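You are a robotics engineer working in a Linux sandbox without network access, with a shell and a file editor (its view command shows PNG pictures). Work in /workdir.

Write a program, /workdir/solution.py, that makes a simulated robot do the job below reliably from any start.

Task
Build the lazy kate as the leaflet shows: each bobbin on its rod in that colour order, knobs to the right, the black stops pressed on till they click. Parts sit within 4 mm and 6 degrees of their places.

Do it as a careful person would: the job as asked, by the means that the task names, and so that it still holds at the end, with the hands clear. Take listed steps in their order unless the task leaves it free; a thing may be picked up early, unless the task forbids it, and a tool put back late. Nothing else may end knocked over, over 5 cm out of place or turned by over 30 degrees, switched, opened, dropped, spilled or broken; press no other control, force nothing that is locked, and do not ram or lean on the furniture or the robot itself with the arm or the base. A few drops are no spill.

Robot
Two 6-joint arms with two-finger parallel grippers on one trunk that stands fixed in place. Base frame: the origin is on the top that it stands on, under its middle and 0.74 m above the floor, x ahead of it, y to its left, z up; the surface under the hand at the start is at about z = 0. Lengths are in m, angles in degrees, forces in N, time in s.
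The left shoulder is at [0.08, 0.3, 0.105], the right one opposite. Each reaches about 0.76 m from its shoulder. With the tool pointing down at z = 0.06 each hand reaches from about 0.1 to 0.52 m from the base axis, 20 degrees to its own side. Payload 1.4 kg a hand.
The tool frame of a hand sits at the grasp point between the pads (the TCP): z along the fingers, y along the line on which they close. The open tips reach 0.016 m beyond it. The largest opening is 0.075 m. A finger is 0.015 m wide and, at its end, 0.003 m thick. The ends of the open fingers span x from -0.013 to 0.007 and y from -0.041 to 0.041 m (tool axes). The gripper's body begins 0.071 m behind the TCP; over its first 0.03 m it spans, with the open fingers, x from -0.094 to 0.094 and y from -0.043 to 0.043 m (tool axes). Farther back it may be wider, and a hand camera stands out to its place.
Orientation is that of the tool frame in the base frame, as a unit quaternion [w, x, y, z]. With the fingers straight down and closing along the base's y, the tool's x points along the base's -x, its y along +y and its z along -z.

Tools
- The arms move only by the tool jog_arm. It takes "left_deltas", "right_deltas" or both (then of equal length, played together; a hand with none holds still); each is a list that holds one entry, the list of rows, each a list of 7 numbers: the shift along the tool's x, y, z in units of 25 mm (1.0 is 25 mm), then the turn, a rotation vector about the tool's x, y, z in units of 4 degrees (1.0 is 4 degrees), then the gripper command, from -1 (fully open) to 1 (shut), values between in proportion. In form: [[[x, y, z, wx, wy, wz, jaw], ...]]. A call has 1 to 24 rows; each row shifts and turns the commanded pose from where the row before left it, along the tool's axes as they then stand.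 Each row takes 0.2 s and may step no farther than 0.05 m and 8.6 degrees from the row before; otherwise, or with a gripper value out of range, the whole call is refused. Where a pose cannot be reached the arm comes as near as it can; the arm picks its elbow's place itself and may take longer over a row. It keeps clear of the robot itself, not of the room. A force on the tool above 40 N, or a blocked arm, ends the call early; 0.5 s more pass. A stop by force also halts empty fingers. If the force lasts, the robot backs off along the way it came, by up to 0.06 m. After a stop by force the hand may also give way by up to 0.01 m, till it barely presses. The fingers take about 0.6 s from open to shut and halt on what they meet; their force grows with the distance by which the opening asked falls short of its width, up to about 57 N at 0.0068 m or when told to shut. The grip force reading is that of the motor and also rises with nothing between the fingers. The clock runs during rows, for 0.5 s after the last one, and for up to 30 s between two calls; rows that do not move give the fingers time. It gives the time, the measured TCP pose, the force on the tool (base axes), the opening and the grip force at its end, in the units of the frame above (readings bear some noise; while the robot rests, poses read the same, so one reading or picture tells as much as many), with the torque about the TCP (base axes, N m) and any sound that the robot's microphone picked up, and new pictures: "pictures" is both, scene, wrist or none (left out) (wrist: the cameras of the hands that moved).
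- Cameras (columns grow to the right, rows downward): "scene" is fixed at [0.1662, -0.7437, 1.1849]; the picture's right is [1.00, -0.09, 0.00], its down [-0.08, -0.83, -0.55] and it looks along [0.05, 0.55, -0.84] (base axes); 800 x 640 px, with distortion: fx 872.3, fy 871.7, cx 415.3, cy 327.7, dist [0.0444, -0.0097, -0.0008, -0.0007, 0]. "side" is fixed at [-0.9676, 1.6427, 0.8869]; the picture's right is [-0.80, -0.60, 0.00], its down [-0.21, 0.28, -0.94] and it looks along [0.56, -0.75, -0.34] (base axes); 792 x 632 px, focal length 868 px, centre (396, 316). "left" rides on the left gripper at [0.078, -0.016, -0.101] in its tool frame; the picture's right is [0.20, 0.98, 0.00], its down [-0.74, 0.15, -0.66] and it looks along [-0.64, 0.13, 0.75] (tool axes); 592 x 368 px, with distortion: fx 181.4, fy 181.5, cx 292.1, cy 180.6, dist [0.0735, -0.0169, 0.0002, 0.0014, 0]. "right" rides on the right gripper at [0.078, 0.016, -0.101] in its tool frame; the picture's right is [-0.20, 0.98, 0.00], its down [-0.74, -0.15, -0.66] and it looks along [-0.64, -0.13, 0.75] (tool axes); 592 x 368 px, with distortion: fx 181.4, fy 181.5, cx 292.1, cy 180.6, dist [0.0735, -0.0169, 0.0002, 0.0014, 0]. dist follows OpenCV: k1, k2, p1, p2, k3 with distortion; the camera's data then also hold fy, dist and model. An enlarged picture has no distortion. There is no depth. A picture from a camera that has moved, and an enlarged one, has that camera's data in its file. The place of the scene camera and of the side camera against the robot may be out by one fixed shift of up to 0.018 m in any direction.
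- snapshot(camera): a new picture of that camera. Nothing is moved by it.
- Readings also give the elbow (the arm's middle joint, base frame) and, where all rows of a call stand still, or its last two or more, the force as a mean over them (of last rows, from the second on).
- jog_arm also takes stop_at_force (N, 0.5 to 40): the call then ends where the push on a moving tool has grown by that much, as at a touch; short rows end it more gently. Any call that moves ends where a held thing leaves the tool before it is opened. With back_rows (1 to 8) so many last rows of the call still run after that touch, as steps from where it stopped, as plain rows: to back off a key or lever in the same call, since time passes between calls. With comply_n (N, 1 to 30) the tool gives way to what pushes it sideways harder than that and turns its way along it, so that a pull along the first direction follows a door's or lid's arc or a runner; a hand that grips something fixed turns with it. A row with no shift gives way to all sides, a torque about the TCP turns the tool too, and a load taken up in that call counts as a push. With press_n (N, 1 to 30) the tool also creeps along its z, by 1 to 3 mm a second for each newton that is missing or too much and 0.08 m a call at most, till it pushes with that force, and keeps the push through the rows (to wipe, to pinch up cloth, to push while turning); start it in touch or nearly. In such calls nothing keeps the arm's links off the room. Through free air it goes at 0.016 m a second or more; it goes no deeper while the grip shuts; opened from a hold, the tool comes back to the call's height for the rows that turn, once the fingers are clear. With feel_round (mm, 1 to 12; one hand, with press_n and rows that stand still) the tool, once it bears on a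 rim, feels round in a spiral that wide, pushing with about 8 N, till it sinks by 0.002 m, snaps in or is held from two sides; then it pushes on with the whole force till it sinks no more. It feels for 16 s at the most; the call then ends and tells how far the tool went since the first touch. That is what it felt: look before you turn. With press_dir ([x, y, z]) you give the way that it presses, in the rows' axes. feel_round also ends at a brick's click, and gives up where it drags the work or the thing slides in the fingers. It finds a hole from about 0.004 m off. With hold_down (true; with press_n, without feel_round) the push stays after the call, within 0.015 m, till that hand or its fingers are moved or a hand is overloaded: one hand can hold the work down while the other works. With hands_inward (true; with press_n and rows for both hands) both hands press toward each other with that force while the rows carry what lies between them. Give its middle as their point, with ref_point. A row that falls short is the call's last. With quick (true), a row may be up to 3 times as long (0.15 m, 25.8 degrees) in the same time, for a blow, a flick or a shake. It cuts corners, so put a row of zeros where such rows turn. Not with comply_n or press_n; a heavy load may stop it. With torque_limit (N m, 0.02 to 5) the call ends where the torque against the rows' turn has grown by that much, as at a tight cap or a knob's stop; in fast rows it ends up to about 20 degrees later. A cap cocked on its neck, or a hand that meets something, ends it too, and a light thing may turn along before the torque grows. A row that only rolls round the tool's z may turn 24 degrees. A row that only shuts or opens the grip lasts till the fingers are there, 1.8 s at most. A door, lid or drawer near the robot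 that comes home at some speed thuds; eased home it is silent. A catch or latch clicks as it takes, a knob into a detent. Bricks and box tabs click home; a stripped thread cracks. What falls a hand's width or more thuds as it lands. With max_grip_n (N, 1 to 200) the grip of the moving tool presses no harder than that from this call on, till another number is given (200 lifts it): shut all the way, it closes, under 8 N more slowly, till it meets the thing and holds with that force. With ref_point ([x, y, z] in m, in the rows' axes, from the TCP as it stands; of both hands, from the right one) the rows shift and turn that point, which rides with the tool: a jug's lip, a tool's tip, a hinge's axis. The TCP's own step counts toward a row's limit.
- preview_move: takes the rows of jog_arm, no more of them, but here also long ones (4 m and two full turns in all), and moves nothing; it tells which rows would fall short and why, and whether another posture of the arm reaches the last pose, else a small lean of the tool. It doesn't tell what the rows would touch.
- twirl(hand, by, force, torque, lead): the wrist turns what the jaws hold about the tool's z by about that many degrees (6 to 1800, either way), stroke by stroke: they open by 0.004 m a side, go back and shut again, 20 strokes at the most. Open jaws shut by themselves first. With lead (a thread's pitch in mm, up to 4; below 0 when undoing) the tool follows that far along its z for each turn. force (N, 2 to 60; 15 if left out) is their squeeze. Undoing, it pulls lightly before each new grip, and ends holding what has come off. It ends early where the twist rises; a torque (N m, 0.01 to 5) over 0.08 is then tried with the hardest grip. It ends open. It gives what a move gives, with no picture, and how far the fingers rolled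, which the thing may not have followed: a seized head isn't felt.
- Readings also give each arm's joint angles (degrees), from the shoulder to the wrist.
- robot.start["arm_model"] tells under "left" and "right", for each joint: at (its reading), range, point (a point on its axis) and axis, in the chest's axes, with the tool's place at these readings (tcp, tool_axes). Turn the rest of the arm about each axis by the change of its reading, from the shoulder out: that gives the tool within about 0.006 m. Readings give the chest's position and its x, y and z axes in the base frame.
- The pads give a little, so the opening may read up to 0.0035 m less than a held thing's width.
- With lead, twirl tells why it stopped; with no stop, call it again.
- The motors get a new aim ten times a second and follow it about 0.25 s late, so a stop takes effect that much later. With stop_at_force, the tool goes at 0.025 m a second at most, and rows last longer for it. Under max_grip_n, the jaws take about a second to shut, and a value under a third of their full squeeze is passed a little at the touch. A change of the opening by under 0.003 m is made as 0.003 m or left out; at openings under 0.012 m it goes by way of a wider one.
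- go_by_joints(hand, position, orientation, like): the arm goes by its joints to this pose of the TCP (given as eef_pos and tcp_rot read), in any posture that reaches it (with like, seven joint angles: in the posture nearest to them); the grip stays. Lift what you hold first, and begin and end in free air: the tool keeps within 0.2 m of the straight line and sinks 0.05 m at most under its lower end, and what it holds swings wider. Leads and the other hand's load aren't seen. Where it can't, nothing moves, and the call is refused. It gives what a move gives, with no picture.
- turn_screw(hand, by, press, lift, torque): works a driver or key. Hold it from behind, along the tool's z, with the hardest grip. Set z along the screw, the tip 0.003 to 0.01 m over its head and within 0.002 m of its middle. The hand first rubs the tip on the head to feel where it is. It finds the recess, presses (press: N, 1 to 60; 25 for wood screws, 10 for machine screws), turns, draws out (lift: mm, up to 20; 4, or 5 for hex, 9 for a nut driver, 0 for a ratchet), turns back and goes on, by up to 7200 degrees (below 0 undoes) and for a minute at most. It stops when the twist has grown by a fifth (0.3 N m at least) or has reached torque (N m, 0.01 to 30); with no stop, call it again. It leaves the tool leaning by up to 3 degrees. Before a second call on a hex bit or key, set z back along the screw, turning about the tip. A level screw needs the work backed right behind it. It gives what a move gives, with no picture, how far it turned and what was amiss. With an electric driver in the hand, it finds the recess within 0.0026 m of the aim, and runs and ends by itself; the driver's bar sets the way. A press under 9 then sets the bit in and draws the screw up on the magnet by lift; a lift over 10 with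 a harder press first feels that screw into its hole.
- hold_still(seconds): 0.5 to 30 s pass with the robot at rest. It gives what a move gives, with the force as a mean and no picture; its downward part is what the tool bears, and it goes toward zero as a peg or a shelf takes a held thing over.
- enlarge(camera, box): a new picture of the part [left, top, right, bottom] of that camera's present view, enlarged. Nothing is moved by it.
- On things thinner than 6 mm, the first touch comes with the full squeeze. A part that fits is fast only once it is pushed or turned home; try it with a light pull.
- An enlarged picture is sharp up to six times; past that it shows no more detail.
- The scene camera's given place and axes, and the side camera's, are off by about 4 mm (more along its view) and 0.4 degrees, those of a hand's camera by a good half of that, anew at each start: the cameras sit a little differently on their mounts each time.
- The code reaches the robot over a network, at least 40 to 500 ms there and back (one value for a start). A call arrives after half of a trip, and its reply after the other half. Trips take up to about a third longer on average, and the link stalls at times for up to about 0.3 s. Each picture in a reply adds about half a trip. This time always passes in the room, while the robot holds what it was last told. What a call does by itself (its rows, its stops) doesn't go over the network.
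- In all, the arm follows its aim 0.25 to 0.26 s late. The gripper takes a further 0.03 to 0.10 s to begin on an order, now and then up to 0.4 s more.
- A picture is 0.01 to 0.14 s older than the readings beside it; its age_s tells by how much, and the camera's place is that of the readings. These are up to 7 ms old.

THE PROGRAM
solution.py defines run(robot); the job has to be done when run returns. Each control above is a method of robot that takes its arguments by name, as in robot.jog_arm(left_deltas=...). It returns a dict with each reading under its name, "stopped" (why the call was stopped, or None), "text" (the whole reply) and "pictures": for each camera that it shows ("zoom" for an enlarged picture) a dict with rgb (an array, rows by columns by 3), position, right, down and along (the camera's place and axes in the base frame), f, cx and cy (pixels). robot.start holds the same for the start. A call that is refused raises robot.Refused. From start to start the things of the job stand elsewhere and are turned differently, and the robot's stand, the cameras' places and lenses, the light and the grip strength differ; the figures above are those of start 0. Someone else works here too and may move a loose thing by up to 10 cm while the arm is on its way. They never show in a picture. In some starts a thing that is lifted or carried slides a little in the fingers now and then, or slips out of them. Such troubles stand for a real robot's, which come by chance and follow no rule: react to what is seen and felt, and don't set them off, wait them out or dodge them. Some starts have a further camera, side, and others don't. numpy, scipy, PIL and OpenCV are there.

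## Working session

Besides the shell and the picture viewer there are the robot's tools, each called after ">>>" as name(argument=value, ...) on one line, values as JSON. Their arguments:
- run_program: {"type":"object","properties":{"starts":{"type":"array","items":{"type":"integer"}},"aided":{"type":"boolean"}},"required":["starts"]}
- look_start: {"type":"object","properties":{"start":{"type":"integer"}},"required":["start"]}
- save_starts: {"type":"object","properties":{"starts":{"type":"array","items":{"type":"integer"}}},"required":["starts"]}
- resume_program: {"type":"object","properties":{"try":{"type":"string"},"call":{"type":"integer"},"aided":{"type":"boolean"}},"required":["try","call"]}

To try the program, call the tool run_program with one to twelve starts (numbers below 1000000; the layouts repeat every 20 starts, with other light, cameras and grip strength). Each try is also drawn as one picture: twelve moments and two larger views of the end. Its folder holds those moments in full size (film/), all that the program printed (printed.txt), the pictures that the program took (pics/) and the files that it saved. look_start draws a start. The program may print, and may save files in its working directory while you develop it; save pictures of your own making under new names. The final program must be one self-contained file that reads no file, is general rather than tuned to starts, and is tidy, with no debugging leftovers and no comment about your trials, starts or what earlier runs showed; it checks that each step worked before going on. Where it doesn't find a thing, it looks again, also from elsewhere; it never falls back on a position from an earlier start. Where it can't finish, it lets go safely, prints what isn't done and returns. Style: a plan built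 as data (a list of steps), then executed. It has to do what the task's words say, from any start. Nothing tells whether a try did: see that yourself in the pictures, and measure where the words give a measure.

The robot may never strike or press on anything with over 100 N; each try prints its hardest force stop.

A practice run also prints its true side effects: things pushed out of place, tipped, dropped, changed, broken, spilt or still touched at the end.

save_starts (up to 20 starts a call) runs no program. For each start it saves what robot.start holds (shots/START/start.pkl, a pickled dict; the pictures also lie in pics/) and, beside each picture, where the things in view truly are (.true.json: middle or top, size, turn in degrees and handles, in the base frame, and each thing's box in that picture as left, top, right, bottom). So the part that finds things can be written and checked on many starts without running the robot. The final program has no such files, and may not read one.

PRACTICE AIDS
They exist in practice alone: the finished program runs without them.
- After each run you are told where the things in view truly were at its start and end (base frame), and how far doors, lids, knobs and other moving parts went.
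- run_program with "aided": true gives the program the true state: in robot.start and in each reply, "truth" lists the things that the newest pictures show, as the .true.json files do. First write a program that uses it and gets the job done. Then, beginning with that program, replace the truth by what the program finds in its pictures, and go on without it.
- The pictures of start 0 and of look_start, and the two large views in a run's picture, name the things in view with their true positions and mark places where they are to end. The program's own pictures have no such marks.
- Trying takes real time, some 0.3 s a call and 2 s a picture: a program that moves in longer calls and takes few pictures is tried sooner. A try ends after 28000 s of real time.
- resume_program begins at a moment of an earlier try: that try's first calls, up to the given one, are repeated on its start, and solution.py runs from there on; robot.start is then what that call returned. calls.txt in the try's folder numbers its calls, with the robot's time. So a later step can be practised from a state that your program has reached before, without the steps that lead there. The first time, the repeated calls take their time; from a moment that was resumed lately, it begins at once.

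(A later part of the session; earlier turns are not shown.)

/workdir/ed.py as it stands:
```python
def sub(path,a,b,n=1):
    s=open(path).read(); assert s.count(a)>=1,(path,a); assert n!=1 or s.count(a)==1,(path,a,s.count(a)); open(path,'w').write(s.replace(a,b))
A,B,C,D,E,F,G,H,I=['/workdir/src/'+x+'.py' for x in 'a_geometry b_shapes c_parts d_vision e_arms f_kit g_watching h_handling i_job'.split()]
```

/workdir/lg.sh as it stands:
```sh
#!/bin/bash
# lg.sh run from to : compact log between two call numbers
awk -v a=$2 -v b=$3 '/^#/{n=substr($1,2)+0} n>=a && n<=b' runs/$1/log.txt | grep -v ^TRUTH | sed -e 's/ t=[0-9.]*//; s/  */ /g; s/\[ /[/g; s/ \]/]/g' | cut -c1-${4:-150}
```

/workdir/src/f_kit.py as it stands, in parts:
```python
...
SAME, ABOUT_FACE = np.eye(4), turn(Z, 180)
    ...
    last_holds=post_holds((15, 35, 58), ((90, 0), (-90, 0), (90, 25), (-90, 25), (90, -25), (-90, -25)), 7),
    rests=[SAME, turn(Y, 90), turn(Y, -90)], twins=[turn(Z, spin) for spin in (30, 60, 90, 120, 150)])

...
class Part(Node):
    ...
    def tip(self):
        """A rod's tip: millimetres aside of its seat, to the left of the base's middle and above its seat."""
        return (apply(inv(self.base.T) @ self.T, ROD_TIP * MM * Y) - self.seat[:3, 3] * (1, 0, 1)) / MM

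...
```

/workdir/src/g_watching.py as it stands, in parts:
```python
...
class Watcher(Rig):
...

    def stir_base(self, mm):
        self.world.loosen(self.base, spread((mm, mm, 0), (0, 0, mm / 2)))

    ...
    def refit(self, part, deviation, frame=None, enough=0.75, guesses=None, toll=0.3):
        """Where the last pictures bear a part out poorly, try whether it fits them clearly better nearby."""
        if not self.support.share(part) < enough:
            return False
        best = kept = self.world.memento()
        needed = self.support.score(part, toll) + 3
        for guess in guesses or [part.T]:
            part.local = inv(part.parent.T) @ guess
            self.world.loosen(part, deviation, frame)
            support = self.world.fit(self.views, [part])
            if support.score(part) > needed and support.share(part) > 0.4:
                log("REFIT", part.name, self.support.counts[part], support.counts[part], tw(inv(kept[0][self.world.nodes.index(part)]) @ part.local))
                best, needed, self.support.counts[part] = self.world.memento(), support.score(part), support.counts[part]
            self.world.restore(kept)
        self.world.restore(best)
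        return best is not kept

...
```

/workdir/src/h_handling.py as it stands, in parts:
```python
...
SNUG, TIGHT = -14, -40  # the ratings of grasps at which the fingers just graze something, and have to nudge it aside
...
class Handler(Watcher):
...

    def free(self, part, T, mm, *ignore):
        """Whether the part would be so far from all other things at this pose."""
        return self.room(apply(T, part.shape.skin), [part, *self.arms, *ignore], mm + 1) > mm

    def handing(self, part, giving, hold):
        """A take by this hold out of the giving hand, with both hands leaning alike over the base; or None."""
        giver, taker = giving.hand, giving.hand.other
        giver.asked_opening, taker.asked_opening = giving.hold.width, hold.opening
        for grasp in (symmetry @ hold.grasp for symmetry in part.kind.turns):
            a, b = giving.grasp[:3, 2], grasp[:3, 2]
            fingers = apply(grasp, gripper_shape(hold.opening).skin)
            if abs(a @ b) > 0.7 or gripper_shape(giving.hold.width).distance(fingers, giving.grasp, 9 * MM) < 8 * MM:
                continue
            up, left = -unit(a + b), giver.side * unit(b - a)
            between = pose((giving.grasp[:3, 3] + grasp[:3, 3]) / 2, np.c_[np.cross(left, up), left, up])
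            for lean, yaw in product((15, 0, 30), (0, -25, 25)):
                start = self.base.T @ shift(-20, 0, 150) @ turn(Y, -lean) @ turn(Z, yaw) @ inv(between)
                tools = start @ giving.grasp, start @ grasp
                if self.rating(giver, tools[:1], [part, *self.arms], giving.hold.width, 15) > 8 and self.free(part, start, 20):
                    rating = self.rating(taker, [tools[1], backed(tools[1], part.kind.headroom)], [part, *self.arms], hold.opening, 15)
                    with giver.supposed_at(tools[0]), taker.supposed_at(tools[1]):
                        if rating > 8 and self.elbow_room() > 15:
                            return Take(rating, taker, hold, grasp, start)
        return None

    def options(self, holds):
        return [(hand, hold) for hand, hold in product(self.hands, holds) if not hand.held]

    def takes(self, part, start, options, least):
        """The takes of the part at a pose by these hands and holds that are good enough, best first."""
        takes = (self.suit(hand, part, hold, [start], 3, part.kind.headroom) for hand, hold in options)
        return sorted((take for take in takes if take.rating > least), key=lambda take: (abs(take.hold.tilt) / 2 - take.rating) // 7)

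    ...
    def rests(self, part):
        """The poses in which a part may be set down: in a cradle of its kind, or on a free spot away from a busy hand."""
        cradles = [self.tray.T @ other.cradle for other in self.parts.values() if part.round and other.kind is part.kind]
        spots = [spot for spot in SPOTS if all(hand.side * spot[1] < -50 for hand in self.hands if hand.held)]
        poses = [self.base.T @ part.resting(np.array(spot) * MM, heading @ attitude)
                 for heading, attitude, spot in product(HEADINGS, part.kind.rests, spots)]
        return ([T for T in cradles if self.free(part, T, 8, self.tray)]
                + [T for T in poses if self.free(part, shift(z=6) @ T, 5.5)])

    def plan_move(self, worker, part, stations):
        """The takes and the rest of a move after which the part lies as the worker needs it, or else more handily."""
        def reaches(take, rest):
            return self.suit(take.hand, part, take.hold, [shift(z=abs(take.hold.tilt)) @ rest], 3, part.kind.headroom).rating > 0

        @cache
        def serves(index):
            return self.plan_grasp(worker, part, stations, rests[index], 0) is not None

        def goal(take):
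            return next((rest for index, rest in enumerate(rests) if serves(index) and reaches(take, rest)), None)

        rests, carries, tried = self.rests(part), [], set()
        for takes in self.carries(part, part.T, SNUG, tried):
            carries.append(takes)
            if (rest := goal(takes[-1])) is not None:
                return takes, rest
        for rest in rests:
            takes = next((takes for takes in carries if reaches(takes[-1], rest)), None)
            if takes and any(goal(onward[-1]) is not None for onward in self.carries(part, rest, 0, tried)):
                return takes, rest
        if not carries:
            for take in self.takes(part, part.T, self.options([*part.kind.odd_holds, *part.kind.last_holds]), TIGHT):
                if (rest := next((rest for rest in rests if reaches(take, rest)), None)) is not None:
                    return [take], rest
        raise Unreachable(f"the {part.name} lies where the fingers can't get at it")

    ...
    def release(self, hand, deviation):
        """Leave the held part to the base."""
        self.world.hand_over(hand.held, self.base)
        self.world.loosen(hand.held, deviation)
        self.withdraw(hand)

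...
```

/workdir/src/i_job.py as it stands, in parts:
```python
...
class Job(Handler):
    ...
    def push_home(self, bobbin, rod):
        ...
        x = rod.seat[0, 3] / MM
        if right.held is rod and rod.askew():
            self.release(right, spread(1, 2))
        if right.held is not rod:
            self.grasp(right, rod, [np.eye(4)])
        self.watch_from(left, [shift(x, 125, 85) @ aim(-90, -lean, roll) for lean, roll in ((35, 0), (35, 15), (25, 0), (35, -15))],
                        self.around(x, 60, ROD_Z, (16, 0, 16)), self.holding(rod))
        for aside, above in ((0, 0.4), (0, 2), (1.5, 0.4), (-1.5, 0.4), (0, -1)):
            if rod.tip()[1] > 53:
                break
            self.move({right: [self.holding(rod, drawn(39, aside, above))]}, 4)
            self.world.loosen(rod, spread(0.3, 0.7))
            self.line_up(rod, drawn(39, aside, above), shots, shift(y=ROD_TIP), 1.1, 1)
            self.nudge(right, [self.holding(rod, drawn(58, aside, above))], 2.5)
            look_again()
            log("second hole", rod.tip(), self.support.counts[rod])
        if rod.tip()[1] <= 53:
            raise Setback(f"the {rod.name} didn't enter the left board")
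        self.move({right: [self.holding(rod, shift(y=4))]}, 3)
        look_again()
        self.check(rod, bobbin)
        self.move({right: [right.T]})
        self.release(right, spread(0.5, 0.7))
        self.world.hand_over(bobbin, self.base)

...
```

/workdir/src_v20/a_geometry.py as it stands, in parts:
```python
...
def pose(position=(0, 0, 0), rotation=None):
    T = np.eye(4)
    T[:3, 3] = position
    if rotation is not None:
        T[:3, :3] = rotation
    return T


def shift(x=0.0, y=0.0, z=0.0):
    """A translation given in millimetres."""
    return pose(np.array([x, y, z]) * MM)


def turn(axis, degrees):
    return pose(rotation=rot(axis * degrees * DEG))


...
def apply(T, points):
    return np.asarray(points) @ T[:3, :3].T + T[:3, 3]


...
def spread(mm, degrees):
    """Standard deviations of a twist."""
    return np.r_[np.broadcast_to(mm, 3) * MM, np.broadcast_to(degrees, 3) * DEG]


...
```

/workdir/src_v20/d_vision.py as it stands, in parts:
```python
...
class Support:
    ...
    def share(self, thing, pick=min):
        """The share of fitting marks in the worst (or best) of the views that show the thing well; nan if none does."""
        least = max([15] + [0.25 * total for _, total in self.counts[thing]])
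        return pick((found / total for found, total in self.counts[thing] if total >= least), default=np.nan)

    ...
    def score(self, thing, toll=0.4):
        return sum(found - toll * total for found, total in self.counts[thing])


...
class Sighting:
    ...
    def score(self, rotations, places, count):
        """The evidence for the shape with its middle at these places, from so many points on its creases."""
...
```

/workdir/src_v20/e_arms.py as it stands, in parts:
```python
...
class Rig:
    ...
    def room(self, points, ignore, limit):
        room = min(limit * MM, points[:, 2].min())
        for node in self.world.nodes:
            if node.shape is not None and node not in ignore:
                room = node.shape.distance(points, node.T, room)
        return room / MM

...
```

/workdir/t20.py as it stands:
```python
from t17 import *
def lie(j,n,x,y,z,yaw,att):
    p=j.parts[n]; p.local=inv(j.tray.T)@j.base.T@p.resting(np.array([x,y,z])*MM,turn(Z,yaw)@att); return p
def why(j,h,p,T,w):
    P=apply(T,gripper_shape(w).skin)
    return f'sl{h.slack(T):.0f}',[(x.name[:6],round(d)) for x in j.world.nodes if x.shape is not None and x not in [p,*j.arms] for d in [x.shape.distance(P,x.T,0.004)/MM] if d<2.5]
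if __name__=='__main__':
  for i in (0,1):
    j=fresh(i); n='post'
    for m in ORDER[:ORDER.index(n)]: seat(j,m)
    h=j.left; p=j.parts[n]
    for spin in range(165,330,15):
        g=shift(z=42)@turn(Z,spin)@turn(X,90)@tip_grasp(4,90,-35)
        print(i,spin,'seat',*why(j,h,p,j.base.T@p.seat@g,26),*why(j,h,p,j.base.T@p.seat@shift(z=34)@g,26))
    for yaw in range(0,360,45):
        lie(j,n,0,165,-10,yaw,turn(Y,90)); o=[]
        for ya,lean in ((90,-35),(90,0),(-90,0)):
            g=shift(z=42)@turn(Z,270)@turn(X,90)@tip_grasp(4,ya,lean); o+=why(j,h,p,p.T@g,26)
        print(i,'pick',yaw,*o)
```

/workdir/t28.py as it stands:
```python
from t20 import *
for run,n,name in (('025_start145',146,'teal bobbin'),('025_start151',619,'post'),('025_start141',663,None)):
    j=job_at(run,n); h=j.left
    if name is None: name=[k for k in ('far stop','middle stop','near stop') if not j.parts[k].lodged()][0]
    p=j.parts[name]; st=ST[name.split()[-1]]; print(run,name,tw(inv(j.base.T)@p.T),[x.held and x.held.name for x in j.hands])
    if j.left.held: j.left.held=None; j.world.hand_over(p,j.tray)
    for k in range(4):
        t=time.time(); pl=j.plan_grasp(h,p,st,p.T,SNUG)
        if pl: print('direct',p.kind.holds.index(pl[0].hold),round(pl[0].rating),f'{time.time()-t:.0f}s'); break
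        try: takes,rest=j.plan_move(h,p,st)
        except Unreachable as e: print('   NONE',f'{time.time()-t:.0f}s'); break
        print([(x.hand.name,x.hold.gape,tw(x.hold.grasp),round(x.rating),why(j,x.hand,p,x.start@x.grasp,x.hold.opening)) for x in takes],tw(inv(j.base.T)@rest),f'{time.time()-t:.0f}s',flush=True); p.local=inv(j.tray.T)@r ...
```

```bash
cd /workdir; cat > e3.py <<'E'
from ed import *
sub(F,'''    rests=[SAME, turn(Y, 90), turn(Y, -90)], twins=[turn(Z, spin) for spin in (30, 60, 90, 120, 150)])''',
'''    rests=[SAME] + [turn(Y, 90) @ turn(Z, spin) for spin in (0, 15, -15, 30, -30)],
    twins=[turn(Z, spin) for spin in (30, 60, 90, 120, 150)])''')
sub(H,'''        if not carries:
            for take in self.takes(part, part.T, self.options([*part.kind.odd_holds, *part.kind.last_holds]), TIGHT):
                if (rest := next((rest for rest in rests if reaches(take, rest)), None)) is not None:
                    return [take], rest
''','''        for take in self.takes(part, part.T, self.options([*part.kind.odd_holds, *part.kind.last_holds]), TIGHT):
            if (rest := next((rest for rest in rests if reaches(take, rest)), None)) is not None:
                return [take], rest
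''')
E
python3 e3.py; export OMP_NUM_THREADS=1 OPENBLAS_NUM_THREADS=1; python3 t28.py; ./lg.sh 025_start141 425 530 170 | grep -v " fit " | head -120
```

```text
025_start145 teal bobbin [ 48.9 134.   15.9   0.2 -70.2   0.5] [None, 'far rod']
   NONE 12s
025_start151 post [-101.8   23.9   16.3   83.1   51.3  -62.5] [None, None]
[('left', 14, array([ 13. ,  -3.5,  36.5, -95.9,  12.6, 137. ]), -3, ('sl48', [('base', 1)]))] [-30.  -81.8  -4.1  75.7  58.1 -58.1] 33s
[('right', 14, array([  12.7,   -3.4,   51.2, -152.5,   20.1,   79.4]), 8, ('sl15', []))] [  0.1  97.  -10.    0.    0.    0. ] 3s
direct 0 12 0s
025_start141 far stop [ 12.6 -36.6  87.3  35.9  36.6 -92.1] ['far stop', 'far rod']
[('left', 14, array([   0. ,    0. ,   10. , -127.3,  127.3,    0. ]), 11, ('sl23', []))] [  0. 232.   1.   0.   0.   0.] 6s
direct 0 12 0s
#427 | r2 at [214.9 -153.2 70.5] off [-0.6 -2.1 -2.6 -0.3 -0.1 0.5] F [-1.3 -3.1 -1.5] w 20.0
#428 | r1 at [215. -153.1 70.8] off [-0.3 -1.7 -2.9 -0. 0. 0.3] F [-1. -2. -1.9] w 20.0
#429 | r1 at [215.1 -152.6 71.4] off [0.1 -0.8 -2.7 0.2 0.1 0.4] F [-1.8 -2.1 -2.5] w 20.0
#430 | r1 at [214.1 -153. 71.5] off [-0.4 -0.6 -2.7 0.1 -0.1 0.2] F [1.3 -0.6 -2.6] w 20.0
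line up near rod [5.6 1.7] [0.9 0.2] [(0, 0), (79, 93)]
#433 | r1 at [214.4 -152.6 71.3] off [-0.6 -0.3 -2.8 -0.1 -0.2 0.] F [0.6 -0.1 -2.5] w 20.0
#434 | r1 at [214.9 -153.2 71.4] off [-0.2 -0.3 -2.7 -0.1 -0.2 -0.2] F [0.3 0.3 -2.] w 20.0
#435 | r1 at [215. -153.2 71.3] off [0. -0. -2.9 -0.2 -0.3 -0.1] F [-0.9 -1.3 -1.] w 20.0
line up near rod [1.3 0.2] [1. 0.2] [(0, 0), (80, 96)]
#436 | r8 at [213.4 -140. 71.8] off [-1. -4.9 -2.5 -1.2 -0.3 -0.2] F [-0.3 -3.3 -0.4] w 20.0
second hole [-1.1 51.8 -0.7] [(0, 0), (75, 93)]
#439 | r5 at [215.9 -148. 68.9] off [1.4 6.1 -1.6 1.3 -0.4 -0.1] F [0.3 2.6 4.2] w 20.0
#442 | r2 at [215.2 -154.4 70.3] off [1.5 4.5 -2.1 1.4 -0.2 0.] F [-0.2 2.6 0.3] w 20.0
line up near rod [8.1 0.7] [0.6 0.3] [(0, 0), (72, 93)]
#445 | r1 at [214.6 -153.7 70.] off [1.1 4.5 -2.4 1.3 -0.2 0.5] F [-0.9 -1. 0.5] w 20.0
#446 | r1 at [214.7 -153.7 70.] off [1.1 4.5 -2.7 1.3 -0.2 0.7] F [-1.8 -1.2 0.3] w 20.0
#447 | r1 at [214.5 -154. 70.2] off [0.8 4.3 -2.8 1.3 -0.1 0.7] F [0.1 0.7 0.5] w 20.0
line up near rod [1.2 0.6] [0.8 0.2] [(0, 0), (78, 99)]
#448 | r8 at [212.7 -144.4 71.5] off [-1.6 -4.7 -1.4 -0.9 0.1 0.4] F [-1. -2.9 -0.1] w 20.0
second hole [0.8 45.5 0.3] [(0, 0), (69, 91)]
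#451 | r3 at [215.2 -149.5 70.3] off [1.8 3.7 -1.4 0.8 -0.5 0.3] F [1.8 2.4 3.4] w 20.0
#454 | r1 at [213.5 -150.6 71.1] off [1.5 5. -2.1 1.3 -0.7 0.2] F [-0.6 2.3 1.1] w 20.0
#455 | r1 at [213.4 -152.1 71.3] off [1.3 5.4 -2.4 1.5 -0.7 0.1] F [-1.7 -0.3 -0.2] w 20.0
#456 | r1 at [213.3 -152.5 71.2] off [1.1 5.6 -2.8 1.5 -0.7 0.1] F [-0.3 1.7 1.1] w 20.0
line up near rod [5.2 1.1] [0.8 0.2] [(0, 0), (73, 93)]
#459 | r1 at [213.2 -154.2 71.7] off [0.5 3.9 -2.5 1.2 -0.4 -0.1] F [-1.8 0. -1.] w 20.0
line up near rod [1.8 0.3] [1.1 0.4] [(0, 0), (70, 86)]
#460 | r8 at [212.2 -143.9 72.] off [-1.4 -5. -1.6 -1.1 -0.1 0.1] F [-0.3 -2.9 4.6] w 20.0
second hole [1.2 45.2 -1.1] [(0, 0), (73, 93)]
#463 | r3 at [216.5 -149.4 70.5] off [1. 3.3 -1.3 0.7 -0.2 -0.1] F [1.3 2.5 5.2] w 20.0
#466 | r1 at [215.4 -149.9 71.3] off [0.6 4.9 -2.2 1.4 -0.2 0.4] F [0.9 0.2 3.] w 20.0
#467 | r1 at [215.9 -150.9 71.3] off [0.9 5.9 -2.8 2. -0.1 0.5] F [-0.7 1.3 1.7] w 20.0
#468 | r1 at [215.8 -152.3 71.9] off [0.9 5.5 -2.6 1.7 -0.1 0.3] F [-1.4 -0.8 0.4] w 20.0
line up near rod [5.4 1.3] [0.4 0.1] [(0, 0), (71, 89)]
line up near rod [0.8 0.3] [0.8 0.3] [(0, 0), (71, 83)]
#471 | r8 at [214. -143.6 72.9] off [-0.8 -4.4 -1.1 -0.5 -0.1 0.4] F [-0.9 -3.7 2.8] w 20.0
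second hole [-0.8 45.1 -1.9] [(0, 0), (67, 92)]
#474 | r3 at [215.9 -148.6 71.7] off [1.6 3.5 -1.5 0.9 -0.5 0.3] F [1. 2.3 4.1] w 20.0
#477 | r2 at [215.1 -148.8 72.2] off [1.5 5.6 -2.4 1.4 -0.6 0.3] F [1.6 2.6 3.4] w 20.0
#478 | r1 at [213.7 -151.7 72.8] off [0.4 5.2 -2.5 1.3 -0.4 0.5] F [-1.8 -1.1 1.5] w 20.0
#479 | r1 at [214.2 -152. 73.] off [0.5 5.2 -2.4 1.3 -0.3 0.5] F [-2.3 -1.7 -0.5] w 20.0
line up near rod [5.4 1.] [0.7 0.2] [(0, 0), (68, 84)]
#482 | r1 at [213.6 -151.3 73.] off [-0.2 5.4 -2.5 1.3 -0.1 0.3] F [2.2 1.9 2.8] w 20.0
#483 | r1 at [214.5 -152.6 73.1] off [0.1 4.6 -2.4 1.1 -0. 0.2] F [1.3 2.5 1.3] w 20.0
line up near rod [1.2 0.5] [0.6 0.3] [(0, 0), (60, 81)]
#484 | r8 at [212.8 -142.9 74.] off [-1.6 -4.5 -0.4 -1.1 0. 0.5] F [-0.6 -4.4 0.8] w 20.0
second hole [-0.6 44.8 -2.8] [(0, 0), (74, 93)]
SETBACK push the near rod home the near rod didn't enter the left board
#487 | r3 at [214.9 -149.2 70.9] off [0.7 2.7 -1.6 0.5 -0.5 -0.1] F [2.3 2.2 4.2] w 20.0
#490 | r1 at [214.6 -149.9 71.7] off [1.1 3.3 -2.5 0.9 -0.5 -0.] F [-1.9 1. 0.2] w 20.0
#491 | r1 at [213.7 -151. 72.3] off [0.3 3.4 -2.3 0.9 -0.4 0.1] F [-1.4 -1.8 -0.6] w 20.0
#492 | r1 at [213.9 -151.2 72.2] off [0.3 3.8 -2.6 1. -0.4 0.4] F [-0.5 -0.8 0.6] w 20.0
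#493 | r1 at [214.3 -151.3 72.1] off [0.4 4.1 -2.9 1.1 -0.3 0.6] F [-0.4 -0.1 2.] w 20.0
line up near rod [4.6 0.8] [1.1 0.4] [(0, 0), (53, 80)]
#496 | r1 at [214.2 -151.6 72.7] off [-0.1 3.5 -2.8 1.1 -0.1 0.5] F [-1.8 0.6 -1.1] w 20.0
line up near rod [2. 0.6] [0.8 0.3] [(0, 0), (54, 82)]
#497 | r8 at [212.2 -142.4 74.3] off [-2.4 -5.3 -0.4 -1.2 -0. 0.4] F [-1.1 -3.9 5.] w 20.0
second hole [0. 45.1 -2.9] [(0, 0), (70, 91)]
#500 | r4 at [215.4 -149.1 70.1] off [1.2 2.8 -1.7 0.4 -0.5 -0.1] F [1.6 2.3 4.3] w 20.0
#503 | r1 at [214.1 -148.7 70.9] off [0.4 4.1 -2.3 1. -0.5 0.3] F [-2.1 -0.6 3.1] w 20.0
#504 | r1 at [214.6 -150. 70.7] off [0.8 5. -3.2 1.5 -0.4 0.3] F [0. 1.3 2.8] w 20.0
#505 | r1 at [214.2 -150.3 71.2] off [0.5 5.6 -3.3 1.6 -0.4 0.6] F [0.5 0.7 1.3] w 20.0
#506 | r1 at [214.2 -152.1 71.5] off [0.3 4.6 -3.4 1.2 -0.4 0.4] F [-1.2 -1.1 0.4] w 20.0
line up near rod [4.5 1.6] [1. 0.2] [(0, 0), (58, 78)]
line up near rod [0.8 0.1] [0.8 0.1] [(0, 0), (53, 76)]
#509 | r8 at [213.5 -141.4 74.] off [-1. -4.2 -1. -0.9 -0. 0.5] F [-1.4 -4.2 -0.5] w 20.0
second hole [0.7 46.1 -2.1] [(0, 0), (61, 83)]
#512 | r4 at [215.4 -147.2 71.6] off [2.2 4.3 -1.6 1. -0.8 0.4] F [1.6 2.8 7.] w 20.0
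#515 | r2 at [213.7 -147.1 72.1] off [2. 7. -2.8 1.8 -0.5 0.2] F [-0.1 3. 4.1] w 20.0
#516 | r1 at [212.8 -150.8 72.7] off [1.5 6.8 -3. 2. -0.6 0.2] F [1.9 1.7 3.] w 20.0
#517 | r1 at [212.8 -150.7 72.7] off [1.2 7.2 -3.1 2.1 -0.4 0.2] F [-1.8 0.1 1.6] w 20.0
line up near rod [6.3 1.4] [0.9 0.3] [(0, 0), (56, 73)]
#520 | r1 at [213.5 -150.6 73.1] off [1.3 7.2 -3.3 2.2 -0.4 0.1] F [-1.7 0.1 1.2] w 20.0
#521 | r1 at [213.1 -150.7 73.1] off [1. 7.5 -3.3 2.3 -0.4 0.2] F [-1. 0.8 2.6] w 20.0
#522 | r1 at [213.2 -150.7 73.1] off [1. 7.9 -3.3 2.4 -0.4 0.3] F [-0.8 -0.3 3.3] w 20.0
line up near rod [1.7 0.7] [1.1 0.3] [(0, 0), (47, 71)]
#523 | r8 at [212.1 -145.7 74.6] off [-0.8 -4.6 -0.5 -0.9 -0.4 0.5] F [-0.1 -4.1 3.] w 20.0
second hole [0.9 40.7 -2.6] [(0, 0), (58, 76)]
#526 | r2 at [215.5 -150.2 72.3] off [0.3 0.3 -0.9 -0.1 -0.8 -0.2] F [1. 1.8 4.9] w 20.0
#529 | r1 at [214.9 -149. 72.6] off [0.1 0.6 -1.6 0.3 -0.7 0.] F [-1.1 0.3 3.] w 20.0
#530 | r1 at [214.8 -149.2 72.8] off [-0.3 1.2 -1.7 0.3 -0.5 0.1] F [-1.5 -1.9 2.4] w 20.0
```

```bash
cd /workdir; ./lg.sh 025_start141 385 428 190 | head -70; echo ...; ./lg.sh 025_start141 530 600 170 | grep -v " fit " | grep -v "| r[12] " | head -60
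```

```text
#385 | l1 at [211.7 -35.7 108.8] off [-1.6 3. -2.5 0.4 -0. -0.5] F [1.9 -2.1 0.5] w 41.8
#386 | l1 at [211.5 -35.8 109.7] off [-1.8 2.9 -2.4 0.3 -0.1 -0.4] F [-0.2 -1. -1.7] w 41.8
line up red bobbin [4.4 1.1] [0.6 0.1] [(68, 108), (0, 0), (0, 16)]
#389 fit 0.8s surprise 2.5 bas:103/137,125/136 rigboa:24/30,14/15 lefboa:109/145 teabob:51/67 yelbob:42/51 redbob:68/108,0/12 farrod:2/7,45/48 nearod:63/78,16/30 farsto:9/45
#389 fit 0.2s surprise 0.6 redbob:66/110,0/13
#389 fit 0.2s surprise 1.1 nearod:61/75,28/30
#389 fit 0.2s surprise 4.7 nearod:43/70,17/29
#389 fit 0.2s surprise 3.4 nearod:58/73,14/30
#389 fit 0.2s surprise 2.1 nearod:58/74,27/30
#389 fit 0.1s surprise 2.1 nearod:59/74,26/29
#389 fit 0.1s surprise 3.6 nearod:57/74,27/30
#389 fit 0.1s surprise 0.7 nearod:21/45,0/9
#389 fit 0.1s surprise 2.5 nearod:66/79,26/30
#389 fit 0.1s surprise 3.0 nearod:32/69,13/30
line up red bobbin [1.1 0.1] [1.1 0.1] [(68, 108), (0, 0), (0, 12)]
#390 | l5 at [211. -36.7 97.1] off [-1.9 2.2 0.4 0.2 -0. -0.4] F [-0.7 1.1 1.3] w 41.8
between 0 [-0.5 -0.8 38.8 -0.2 -0. 0.1]
#391 | l7 at [210.8 -36.1 57.8] off [-2.5 2.4 -0.3 0.4 0.3 -0.1] F [1.1 -1.3 0.9] w 41.8
#394 fit 1.3s surprise 1.9 bas:199/238,122/135 rigboa:19/24,14/15 lefboa:125/156 teabob:37/48 yelbob:27/31 redbob:23/49 farrod:44/48 nearod:0/1,63/78,49/64
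#394 fit 0.2s surprise 0.9 redbob:26/50
#394 fit 0.1s surprise 0.8 redbob:6/34
#394 fit 0.1s surprise 0.7 redbob:7/35
#394 fit 0.2s surprise 2.0 redbob:18/48
#394 fit 0.2s surprise 2.0 redbob:26/33
REFIT red bobbin [(23, 49), (0, 0), (0, 0)] [(26, 33)] [0.1 4.7 -7. 11.5 0.1 -0.3]
#394 fit 0.2s surprise 1.6 redbob:18/24
#394 fit 0.2s surprise 1.3 redbob:10/24
#394 fit 0.1s surprise 1.7 redbob:19/40
#394 fit 0.1s surprise 0.9 redbob:5/17
#395 | l6 at [211.1 -35.8 59.5] off [-2. 6.3 -4.7 1.8 0.4 0.1] F [1.5 -3.6 0.3] w 41.8
#396 | l2 at [210.6 -36. 61.9] off [-2.7 9.1 -7. 2.4 0.6 0.1] F [0.7 -2.3 0.4] w 41.8
#397 | l1 at [209.7 -36.8 62.7] off [-4.1 11. -8.7 3.1 0.5 0.2] F [0. 2.5 -2.2] w 41.8
#398 | l1 at [210.6 -37.2 63.8] off [-4.4 12.5 -9.4 3.4 0.7 0.3] F [-2. 3.7 -1.2] w 41.8
line up red bobbin [9.1 11.7] [2.7 0.5] [(26, 33)]
#401 fit 1.7s surprise 2.8 bas:194/233,130/137 rigboa:1/3,4/16 lefboa:117/150 teabob:13/25 yelbob:14/26 redbob:16/26 farrod:0/1,27/50 nearod:65/78,52/64 farsto:5/18
#401 fit 0.2s surprise 0.5 redbob:14/25
#402 | l1 at [210.1 -37. 64.] off [-4.9 14.2 -10.2 3.7 0.9 0.3] F [0.2 2.1 -1.8] w 41.8
#403 | l1 at [210.4 -38.7 64.3] off [-5.4 14.2 -10.7 3.9 1.3 0.4] F [-1. 7.1 -1.] w 41.8
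#404 | l1 at [211.1 -39.2 64.1] off [-5.3 14.3 -11.1 3.7 1.3 0.5] F [-0.6 3.5 1.2] w 41.8
line up red bobbin [4.4 0.6] [0.9 0.3] [(16, 26), (0, 0), (0, 0)]
#407 fit 1.5s surprise 9.8 bas:193/233,80/135 rigboa:1/2,1/14 lefboa:110/152 teabob:12/24 yelbob:16/26 redbob:14/28 farrod:8/49 nearod:65/78,54/63 farsto:6/20
#407 fit 0.3s surprise 0.4 redbob:18/27
#407 fit 0.3s surprise 0.2 redbob:15/25
#407 fit 0.3s surprise 1.0 redbob:16/31
#407 fit 0.2s surprise 1.8 redbob:31/43
REFIT red bobbin [(14, 28), (0, 0), (0, 0)] [(31, 43)] [-0.2 -1.7 7.4 -11.3 -0.2 0.1]
#407 fit 0.3s surprise 1.1 redbob:5/28
#407 fit 0.3s surprise 0.3 redbob:6/22
#407 fit 0.4s surprise 1.1 redbob:9/21
#407 fit 0.2s surprise 0.0 
#407 fit 0.2s surprise 0.0 
#408 | l5 at [211.4 -40.1 64.9] off [-4.9 13.2 -6.5 2.8 0.9 0.5] F [-1.4 6.3 0.9] w 41.8
#409 | l2 at [212.1 -40.5 60.7] off [-4.5 11.3 -5.1 2.4 1. 0.5] F [-1.2 7. -0.3] w 41.8
#410 | l1 at [211.5 -40.4 60.] off [-4.7 9.6 -3.9 2. 0.9 0.5] F [-0.4 2.3 1.7] w 41.8
#411 | l1 at [212.7 -40. 59.1] off [-3.5 8.3 -3.5 1.6 0.7 0.4] F [-2.1 3. -1.5] w 41.8
line up red bobbin [6.9 11.2] [2.6 0.6] [(31, 43)]
#414 fit 2.2s surprise 4.8 bas:192/235,111/135 rigboa:14/24,3/16 lefboa:123/159 teabob:24/47 yelbob:20/35 redbob:29/51 farrod:12/47 midrod:8/16 nearod:62/78,47/64
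#414 fit 0.3s surprise 0.7 redbob:30/50
#414 fit 0.3s surprise 0.5 nearod:60/78,59/66
#415 | l1 at [212.8 -39.3 58.3] off [-2.9 8.4 -3.4 1.6 0.6 0.2] F [-0.8 2.6 -0.1] w 41.8
line up red bobbin [1.6 0.4] [1. 0.5] [(29, 51), (0, 0), (0, 0)]
#416 | r6 at [216.1 -218.1 69.8] off [0.8 0.2 -1.8 0.4 -0.3 -0.2] F [0.6 -3.2 0.2] w 20.0
#417 | r8 at [215.9 -188.8 69.8] off [1.3 -0.5 -1.8 0.2 -0.4 0.2] F [-0.8 -2.3 0.2] w 20.0
#420 fit 1.9s surprise 6.0 bas:189/235,187/209,37/60 rigboa:17/23,63/94,1/15 lefboa:122/157 teabob:31/50,18/22 yelbob:24/32,3/3 redbob:29/49,6/10 farrod:64/74 midrod:6/15,19/24 nearod:64/76 
#420 fit 0.3s surprise 0.6 redbob:26/47,9/9
threaded 5 [0.9 6.7 -1.6] [-0.2 -65.3 -2.1 0.2 -0. -0.4] [1.1 -0.1 -0.2 0. -0. -0.6] [(0, 0), (64, 76), (0, 0)]
#420 fit 0.3s surprise 0.4 redbob:26/47,11/11
check red bobbin [1.1 -0.1 -0.2 0. -0. -0.6] [(29, 49), (6, 10), (0, 0)]
#421 | l2 at [214.5 -44.4 60.] off [-1.5 3.7 -1.5 0.6 0.1 0.] F [-1.3 3.6 -0.5] w 55.9
#422 | l5 at [211. -39.5 109.] off [-1.6 0.6 -1.3 -0.2 -0.2 -0.2] F [-0.2 -0.2 -2.5] w 55.9
...
line up near rod [1.6 0.9] [1. 0.4] [(0, 0), (51, 70)]
#533 | r8 at [213.1 -141.6 75.] off [-2.1 -7.7 0.4 -1.4 -0.3 0.4] F [-0.8 -4.2 1.8] w 20.0
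second hole [-1.7 45. -3.2] [(0, 0), (60, 77)]
#536 | r4 at [214.8 -147.7 72.8] off [0.7 2.4 -1.4 0.6 -0.6 0.4] F [1.3 3.1 4.5] w 20.0
line up near rod [5. 1.3] [0.7 0.3] [(0, 0), (49, 68)]
line up near rod [1.3 0.7] [1.1 0.2] [(0, 0), (47, 69)]
#546 | r8 at [212.5 -139.2 75.] off [-2.1 -3.3 -1.3 -0.6 0.1 0.7] F [-1.3 -3.9 0.2] w 20.0
second hole [-0.7 47.4 -1.9] [(0, 0), (61, 81)]
SETBACK push the near rod home the near rod didn't enter the left board
#550 | r3 at [212.4 -142.1 102.4] off [-0.6 -0. -2.3 0.2 0.1 0.2] F [0.8 2.3 -0.1] w 34.0
#551 | r6 at [211.7 -147.3 99.3] off [-1.6 -1.4 -2. -0.3 0. -0.1] F [1.3 1.2 1.6] w 37.0
approach near rod [(35, 39), (109, 125)] [1.3 0.7]
#554 | r5 at [212.2 -145.4 70.7] off [-1.4 -0.8 -1.3 -0.3 -0.2 0.4] F [-1.3 0.9 1.7] w 37.0
#558 | r3 at [215. -150.7 69.2] off [0.4 2.3 -0.8 0.4 -0.3 0.1] F [2. 1.6 0.6] w 20.4
line up near rod [3.2 0.6] [0.6 0.2] [(0, 0), (71, 83)]
#563 | r8 at [212.6 -138.7 69.8] off [-2.6 -2.2 -1.3 -0.1 -0.3 0.1] F [-0.7 -3.8 0.8] w 20.4
second hole [-0.3 52.6 -0.9] [(0, 0), (73, 82)]
#566 | r4 at [215.6 -150.3 68.1] off [1.5 3.3 -1. 0.5 -0.6 0.2] F [1.7 2. 1.8] w 20.4
line up near rod [5.3 0.9] [2.2 0.4] [(0, 0), (72, 86)]
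line up near rod [2.4 0.5] [1. 0.2] [(0, 0), (75, 87)]
#578 | r8 at [212.9 -137.4 69.6] off [-2.4 -3.8 -2.8 -0.6 -0.1 0.] F [0.1 -2.8 0.6] w 20.4
second hole [-1. 54.9 0.3] [(0, 0), (68, 82)]
#581 | r6 at [212.4 -119.7 69.7] off [-0.5 -2.9 -0.7 -0.5 -0.6 0.1] F [-0.2 -4.4 7.] w 20.4
check near rod [0.2 0.7 -0.9 -0. -0. 0.3] [(5, 7), (64, 76)]
check red bobbin [-0.5 1.5 -2. -0.1 0. -0.2] [(34, 45), (37, 49)]
#586 | r3 at [211.1 -119.4 97.1] off [-0.9 1. -2.4 0.4 0.1 0.3] F [0.5 -0.3 -2.6] w 34.0
=== checkpoint 586 11 push the near rod home real=3488
#587 | r9 at [345.4 -116.9 100.4] off [-2.3 -0.1 0.5 -0.2 0.1 0.1] F [0.8 0.2 2.4] w 37.0
approach far rod [(32, 37), (109, 122)] [0.7 0.5]
#590 | r5 at [346.9 -117.2 70.9] off [-1.7 0.2 -0. -0.3 -0.2 0.] F [-1.4 0. 1.3] w 37.0
#594 | l12 at [274.3 232.8 58.1] off [-1.2 1.3 -0.6 0.4 0.3 0.] F [-1.1 -0.2 1.9] w 35.9
approach far stop [(7, 32), (12, 130)] [0.6 0.1]
#597 | l11 at [267.6 263.9 148.8] off [-0.6 -0.5 -0.6 -0.6 -0. -0.3] F [-2.1 0.8 -2.2] w 5.6
#600 | l16 at [232.5 224.5 149.] off [-1.1 0.1 -0.4 -0.2 0.3 -0.4] F [-1. 0.1 -1.] w 5.6
```

```bash
cd /workdir; grep -h "second hole" runs/01[4-9]*/log.txt runs/02*/log.txt | sed 's/\[ */[/' | awk '{print int($4+0.5)}' | sort -n | uniq -c | awk '{printf "%s:%s ",$2,$1}'; echo; for f in runs/01[6-9]*/log.txt runs/02*/log.txt; do grep "second hole" $f | sed 's/\[ */[/' | awk -v f=${f:5:12} '{s=s" "int($4+0.5)} END{if(NR>3)print f,s}'; done
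```

```text
41:1 45:5 46:2 47:1 52:1 53:2 55:9 56:22 57:29 58:44 59:25 60:9 
025_start141  56 56 52 46 45 45 45 45 46 41 45 47 53 55
```

```bash
cd /workdir; cat > e4.py <<'E'
from ed import *
sub(H,'self.free(part, T, 8, self.tray)','self.free(part, T, 6, self.tray)')
sub(I,'''            if rod.tip()[1] > 53:
                break''','''            if rod.tip()[1] > 50:
                break''')
sub(I,'''        if rod.tip()[1] <= 53:
            raise Setback''','''        if rod.tip()[1] <= 50:
            self.release(right, spread(1, 2))
            raise Setback''')
sub(G,'''        needed = self.support.score(part, toll) + 3
''','''        needed, overlap = self.support.score(part, toll) + 3, min(self.leeway(part, part.T), 0) - 3
''')
sub(G,'''support.share(part) > 0.4:''','''support.share(part) > 0.4 and self.leeway(part, part.T) > overlap:''')
sub(G,'''    def stir_base(self, mm):''','''    def leeway(self, part, T, *ignore):
        """Millimetres between the part at this pose and all other things; below zero where they would overlap."""
        return self.room(apply(T, part.shape.skin), [part, *self.arms, *ignore], 25)

    def stir_base(self, mm):''')
sub(H,'''    def free(self, part, T, mm, *ignore):
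        """Whether the part would be so far from all other things at this pose."""
        return self.room(apply(T, part.shape.skin), [part, *self.arms, *ignore], mm + 1) > mm

''','')
sub(H,'self.free(part, start, 20)','self.leeway(part, start) > 20')
sub(H,'self.free(part, T, 6, self.tray)','self.leeway(part, T, self.tray) > 6')
sub(H,'self.free(part, shift(z=6) @ T, 5.5)','self.leeway(part, shift(z=6) @ T) > 5.5')
E
python3 e4.py; export OMP_NUM_THREADS=1 OPENBLAS_NUM_THREADS=1; python3 t28.py;  grep -h "REFIT" runs/018*/log.txt runs/025*/log.txt runs/016*/log.txt runs/017*/log.txt 2>/dev/null | sed 's/  */ /g' | cut -c1-150 | head -70
```

```text
025_start145 teal bobbin [ 48.9 134.   15.9   0.2 -70.2   0.5] [None, 'far rod']
[('left', 5, array([   0. ,   -4.1,   10.3, -119.3, -119.3,  -15.7]), 0, ('sl15', [('red bo', 2)]))] [  6.7 164.9  16.2  -0.   -0.1   0.1] 14s
direct 0 12 0s
025_start151 post [-101.8   23.9   16.3   83.1   51.3  -62.5] [None, None]
[('left', 14, array([ 13. ,  -3.5,  36.5, -95.9,  12.6, 137. ]), -3, ('sl48', [('base', 1)]))] [-30.  -81.8  -4.1  75.7  58.1 -58.1] 35s
[('right', 14, array([  12.7,   -3.4,   51.2, -152.5,   20.1,   79.4]), 8, ('sl15', []))] [  0.1  97.  -10.    0.    0.    0. ] 4s
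direct 0 12 0s
025_start141 far stop [ 12.6 -36.6  87.3  35.9  36.6 -92.1] ['far stop', 'far rod']
[('left', 14, array([   0. ,    0. ,   10. , -127.3,  127.3,    0. ]), 11, ('sl23', []))] [ 18.1 267.1   0.7   0.1  -0.   -0.7] 6s
direct 0 12 0s
REFIT middle rod [(3, 3), (72, 85), (66, 105)] [(3, 3), (72, 85), (92, 105)] [-0. -0.2 0.2 0.2 0. 0.1]
REFIT base [(24, 75), (121, 131)] [(55, 79), (127, 135)] [-0.3 -0.7 -0. -0. -0. -0.1]
REFIT teal bobbin [(32, 47), (47, 75), (19, 22)] [(35, 51), (66, 75), (20, 22)] [-0.1 -0.3 0. -0.2 0. 0.3]
REFIT yellow bobbin [(39, 93), (3, 6), (0, 0)] [(53, 96), (4, 6)] [-0.3 -1.6 0.6 -0.7 -0. -0.4]
REFIT red bobbin [(23, 49), (0, 0), (0, 0)] [(26, 33)] [ 0.1 4.7 -7. 11.5 0.1 -0.3]
REFIT red bobbin [(14, 28), (0, 0), (0, 0)] [(31, 43)] [ -0.2 -1.7 7.4 -11.3 -0.2 0.1]
REFIT middle rod [(102, 123), (79, 139)] [(100, 122), (131, 139)] [-0. 0.1 0. 0.2 0.1 0. ]
REFIT near rod [(78, 155), (68, 77)] [(123, 155), (67, 79)] [ 0. 0.1 0.1 0.4 -0. 0.2]
REFIT left board [(53, 115), (33, 83)] [(101, 116), (69, 86)] [-0.9 -0.4 -3.3 -0.9 1.2 0.1]
REFIT base [(15, 56), (152, 159)] [(53, 57), (154, 160)] [-0.1 -0.6 0. -0. 0. -0. ]
REFIT right board [(29, 83), (2, 12)] [(69, 80), (18, 19)] [-0.9 -4.3 -0.1 0. 0.1 -3.8]
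REFIT near stop [(60, 86), (0, 0)] [(86, 108)] [ 0.1 -0.6 -0.4 0.3 -0. -0.1]
REFIT base [(81, 84), (193, 200), (78, 187)] [(76, 85), (193, 203), (137, 187)] [ 0.1 -1.2 -0. 0. 0. -0.1]
REFIT yellow bobbin [(37, 53), (5, 5), (0, 0)] [(49, 54), (4, 5)] [-0. 0.1 0.1 -0.2 0. -0.2]
REFIT far stop [(24, 29), (60, 88)] [(25, 29), (76, 86)] [-0.1 -0.5 -0.2 1.3 -0.1 0.2]
REFIT right board [(58, 101), (92, 168)] [(57, 105), (106, 167)] [-14.6 -0.1 0.6 0.1 0.2 -0.1]
REFIT right board [(65, 111), (72, 180)] [(71, 114), (110, 183)] [ 6. -0.8 0.5 0.5 1.4 -0.5]
REFIT right board [(50, 150), (86, 365)] [(122, 148), (270, 360)] [ 2.1 1.9 -4.1 2.7 -2.6 -0.8]
REFIT near rod [(0, 0), (62, 84), (57, 90)] [(58, 85), (84, 91)] [-0.2 -1.2 0.9 0.6 0.1 0.1]
REFIT near rod [(6, 9), (63, 87), (42, 88)] [(7, 10), (64, 86), (68, 88)] [-0.1 0.2 -0. 0.6 0. 0.2]
REFIT yellow bobbin [(45, 59), (33, 61)] [(48, 63), (54, 63)] [ 0.4 -1.8 0.1 0.3 -0. 0.2]
REFIT far stop [(12, 33), (14, 130)] [(23, 35), (118, 138)] [-2.4 6.7 -0.3 0.1 0. 4.2]
REFIT base [(5, 23), (0, 0)] [(14, 19)] [-0.9 -3.3 0. 0. -0. -2.1]
REFIT base [(18, 178), (11, 157)] [(133, 248), (65, 78), (88, 108)] [ 0.1 62.6 -0. -0. -0. -5.2]
REFIT base [(0, 49), (4, 58)] [(85, 86), (62, 65), (92, 101)] [ 10.8 -36.8 0. -0. 0. 4.6]
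REFIT middle rod [(0, 0), (32, 68), (0, 0)] [(48, 73)] [ 0.3 0.4 -0.2 0.8 -0.1 -1.2]
REFIT right board [(76, 110), (50, 87)] [(101, 113), (48, 83)] [-0.1 -1. 0.4 -1.9 0. 0. ]
REFIT right board [(129, 178), (80, 210)] [(164, 180), (95, 211)] [-0.1 0.4 -0.4 0.7 0.2 0. ]
REFIT left board [(7, 113), (32, 106)] [(52, 94), (72, 134)] [ -0.6 1.3 -28.4 0.7 2.8 0.4]
REFIT far rod [(0, 2), (13, 54)] [(1, 8), (16, 32)] [-0.2 16. -9.1 6.3 0.3 -0.3]
REFIT post [(17, 37), (8, 10)] [(25, 36), (9, 13)] [ 0.2 -0.8 -0.8 0.4 -0.4 -0.1]
REFIT right board [(80, 113), (43, 82)] [(104, 112), (49, 83)] [ 0. 0.4 -0. 0.7 0.1 -0. ]
REFIT teal bobbin [(18, 95), (32, 203)] [(96, 117), (170, 235)] [-10.9 17.5 -0.1 -0.5 -2.6 132.1]
REFIT base [(169, 173), (49, 178)] [(172, 174), (111, 178)] [-0. -0.2 0. -0. 0. -0.1]
REFIT base [(257, 267), (11, 128)] [(261, 267), (71, 134)] [ 0.2 -0.3 0. -0. 0. -0.1]
REFIT middle rod [(5, 5), (13, 29)] [(2, 4), (25, 32)] [-0.6 -0.9 -2.8 1.2 -0. -1.1]
REFIT red bobbin [(30, 105), (37, 212)] [(92, 113), (184, 217)] [-0.3 10.9 0.5 -0.4 -0. 1.5]
REFIT far rod [(90, 152), (119, 138)] [(125, 152), (119, 136)] [-0. -0. -0.1 -0.5 0. 0.1]
REFIT teal bobbin [(37, 58), (0, 0), (98, 171)] [(34, 53), (145, 218)] [-0.4 1.5 -0.4 1.2 -0. -0.9]
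REFIT base [(3, 45), (60, 62)] [(34, 47), (62, 64)] [ 0. -0.9 0. -0. -0. -0.5]
REFIT red bobbin [(28, 56), (0, 0), (96, 174)] [(28, 54), (153, 219)] [-0.4 0.5 -0.4 0.7 -0. -0.8]
REFIT yellow bobbin [(37, 66), (30, 59)] [(50, 64), (48, 61)] [-0.4 2.4 0.2 0.1 -0. -0.5]
REFIT red bobbin [(46, 76), (37, 76)] [(64, 81), (60, 78)] [ 0.6 0.3 0.7 0.5 -0. -0.5]
REFIT base [(2, 57), (158, 170)] [(45, 57), (162, 166)] [-0.1 -0.8 -0. -0. -0. -0.4]
REFIT yellow bobbin [(26, 41), (25, 42)] [(34, 41), (30, 43)] [-0.2 -0.7 0.3 -0.5 0. -0.5]
REFIT middle rod [(0, 0), (59, 72), (8, 25)] [(70, 80), (13, 25)] [ 0.2 -0. 0.9 0.3 -0.1 0.1]
REFIT middle rod [(2, 6), (21, 31)] [(4, 5), (28, 35)] [ 0.3 0.4 1.1 -1.8 -0.1 -0.1]
REFIT red bobbin [(27, 50), (9, 9), (41, 49)] [(37, 55), (8, 8), (51, 54)] [ 0.2 0.3 -0.2 0.3 0. 0.1]
REFIT post [(37, 82)] [(50, 78)] [ 0.2 -0.2 -0.6 3.5 -0.4 -0. ]
REFIT left board [(86, 110), (57, 85)] [(102, 110), (66, 85)] [-0.3 -0.3 0.2 -0.8 0.2 0.1]
REFIT base [(6, 58), (142, 160)] [(41, 58), (146, 159)] [-0. -0.6 -0. -0. -0. -0.3]
REFIT left board [(23, 117), (58, 90)] [(101, 116), (79, 92)] [-0.5 -0.7 -2.1 -0.5 0.8 0.2]
REFIT base [(22, 51), (34, 35)] [(37, 51), (34, 35)] [-0.2 0.3 -0. 0. 0. 0.1]
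REFIT base [(1, 50), (42, 46)] [(25, 54), (43, 47)] [-0.1 -1.2 0. -0. -0. -0.6]
REFIT yellow bobbin [(29, 52), (45, 64), (0, 0)] [(36, 54), (54, 64)] [ 0. -0.2 -0.1 -0.4 0. 0.3]
REFIT near stop [(64, 89), (0, 0)] [(84, 104)] [ 0.1 -0.5 -0.3 0. -0. 0.4]
REFIT teal bobbin [(33, 52), (7, 8), (0, 0)] [(42, 53), (8, 9)] [-0.1 0.5 -0.1 0.1 -0. -0.1]
REFIT base [(3, 55), (145, 156)] [(50, 58), (147, 154)] [-0.2 -1.1 0. -0. 0. -0.3]
REFIT red bobbin [(52, 78), (32, 77)] [(60, 76), (60, 79)] [ 0.8 -0.7 -0.3 0.4 -0. -0.3]
REFIT right board [(78, 109), (50, 87)] [(101, 112), (54, 88)] [-0. -0.8 0.3 -1.7 -0. 0. ]
REFIT right board [(127, 182), (81, 215)] [(168, 179), (108, 214)] [ 0.1 1.3 -0.6 2.1 0.1 0. ]
REFIT yellow bobbin [(36, 100), (32, 204)] [(89, 96), (156, 197)] [ 0.2 -7.5 0.8 -2.6 -0. 6.1]
```

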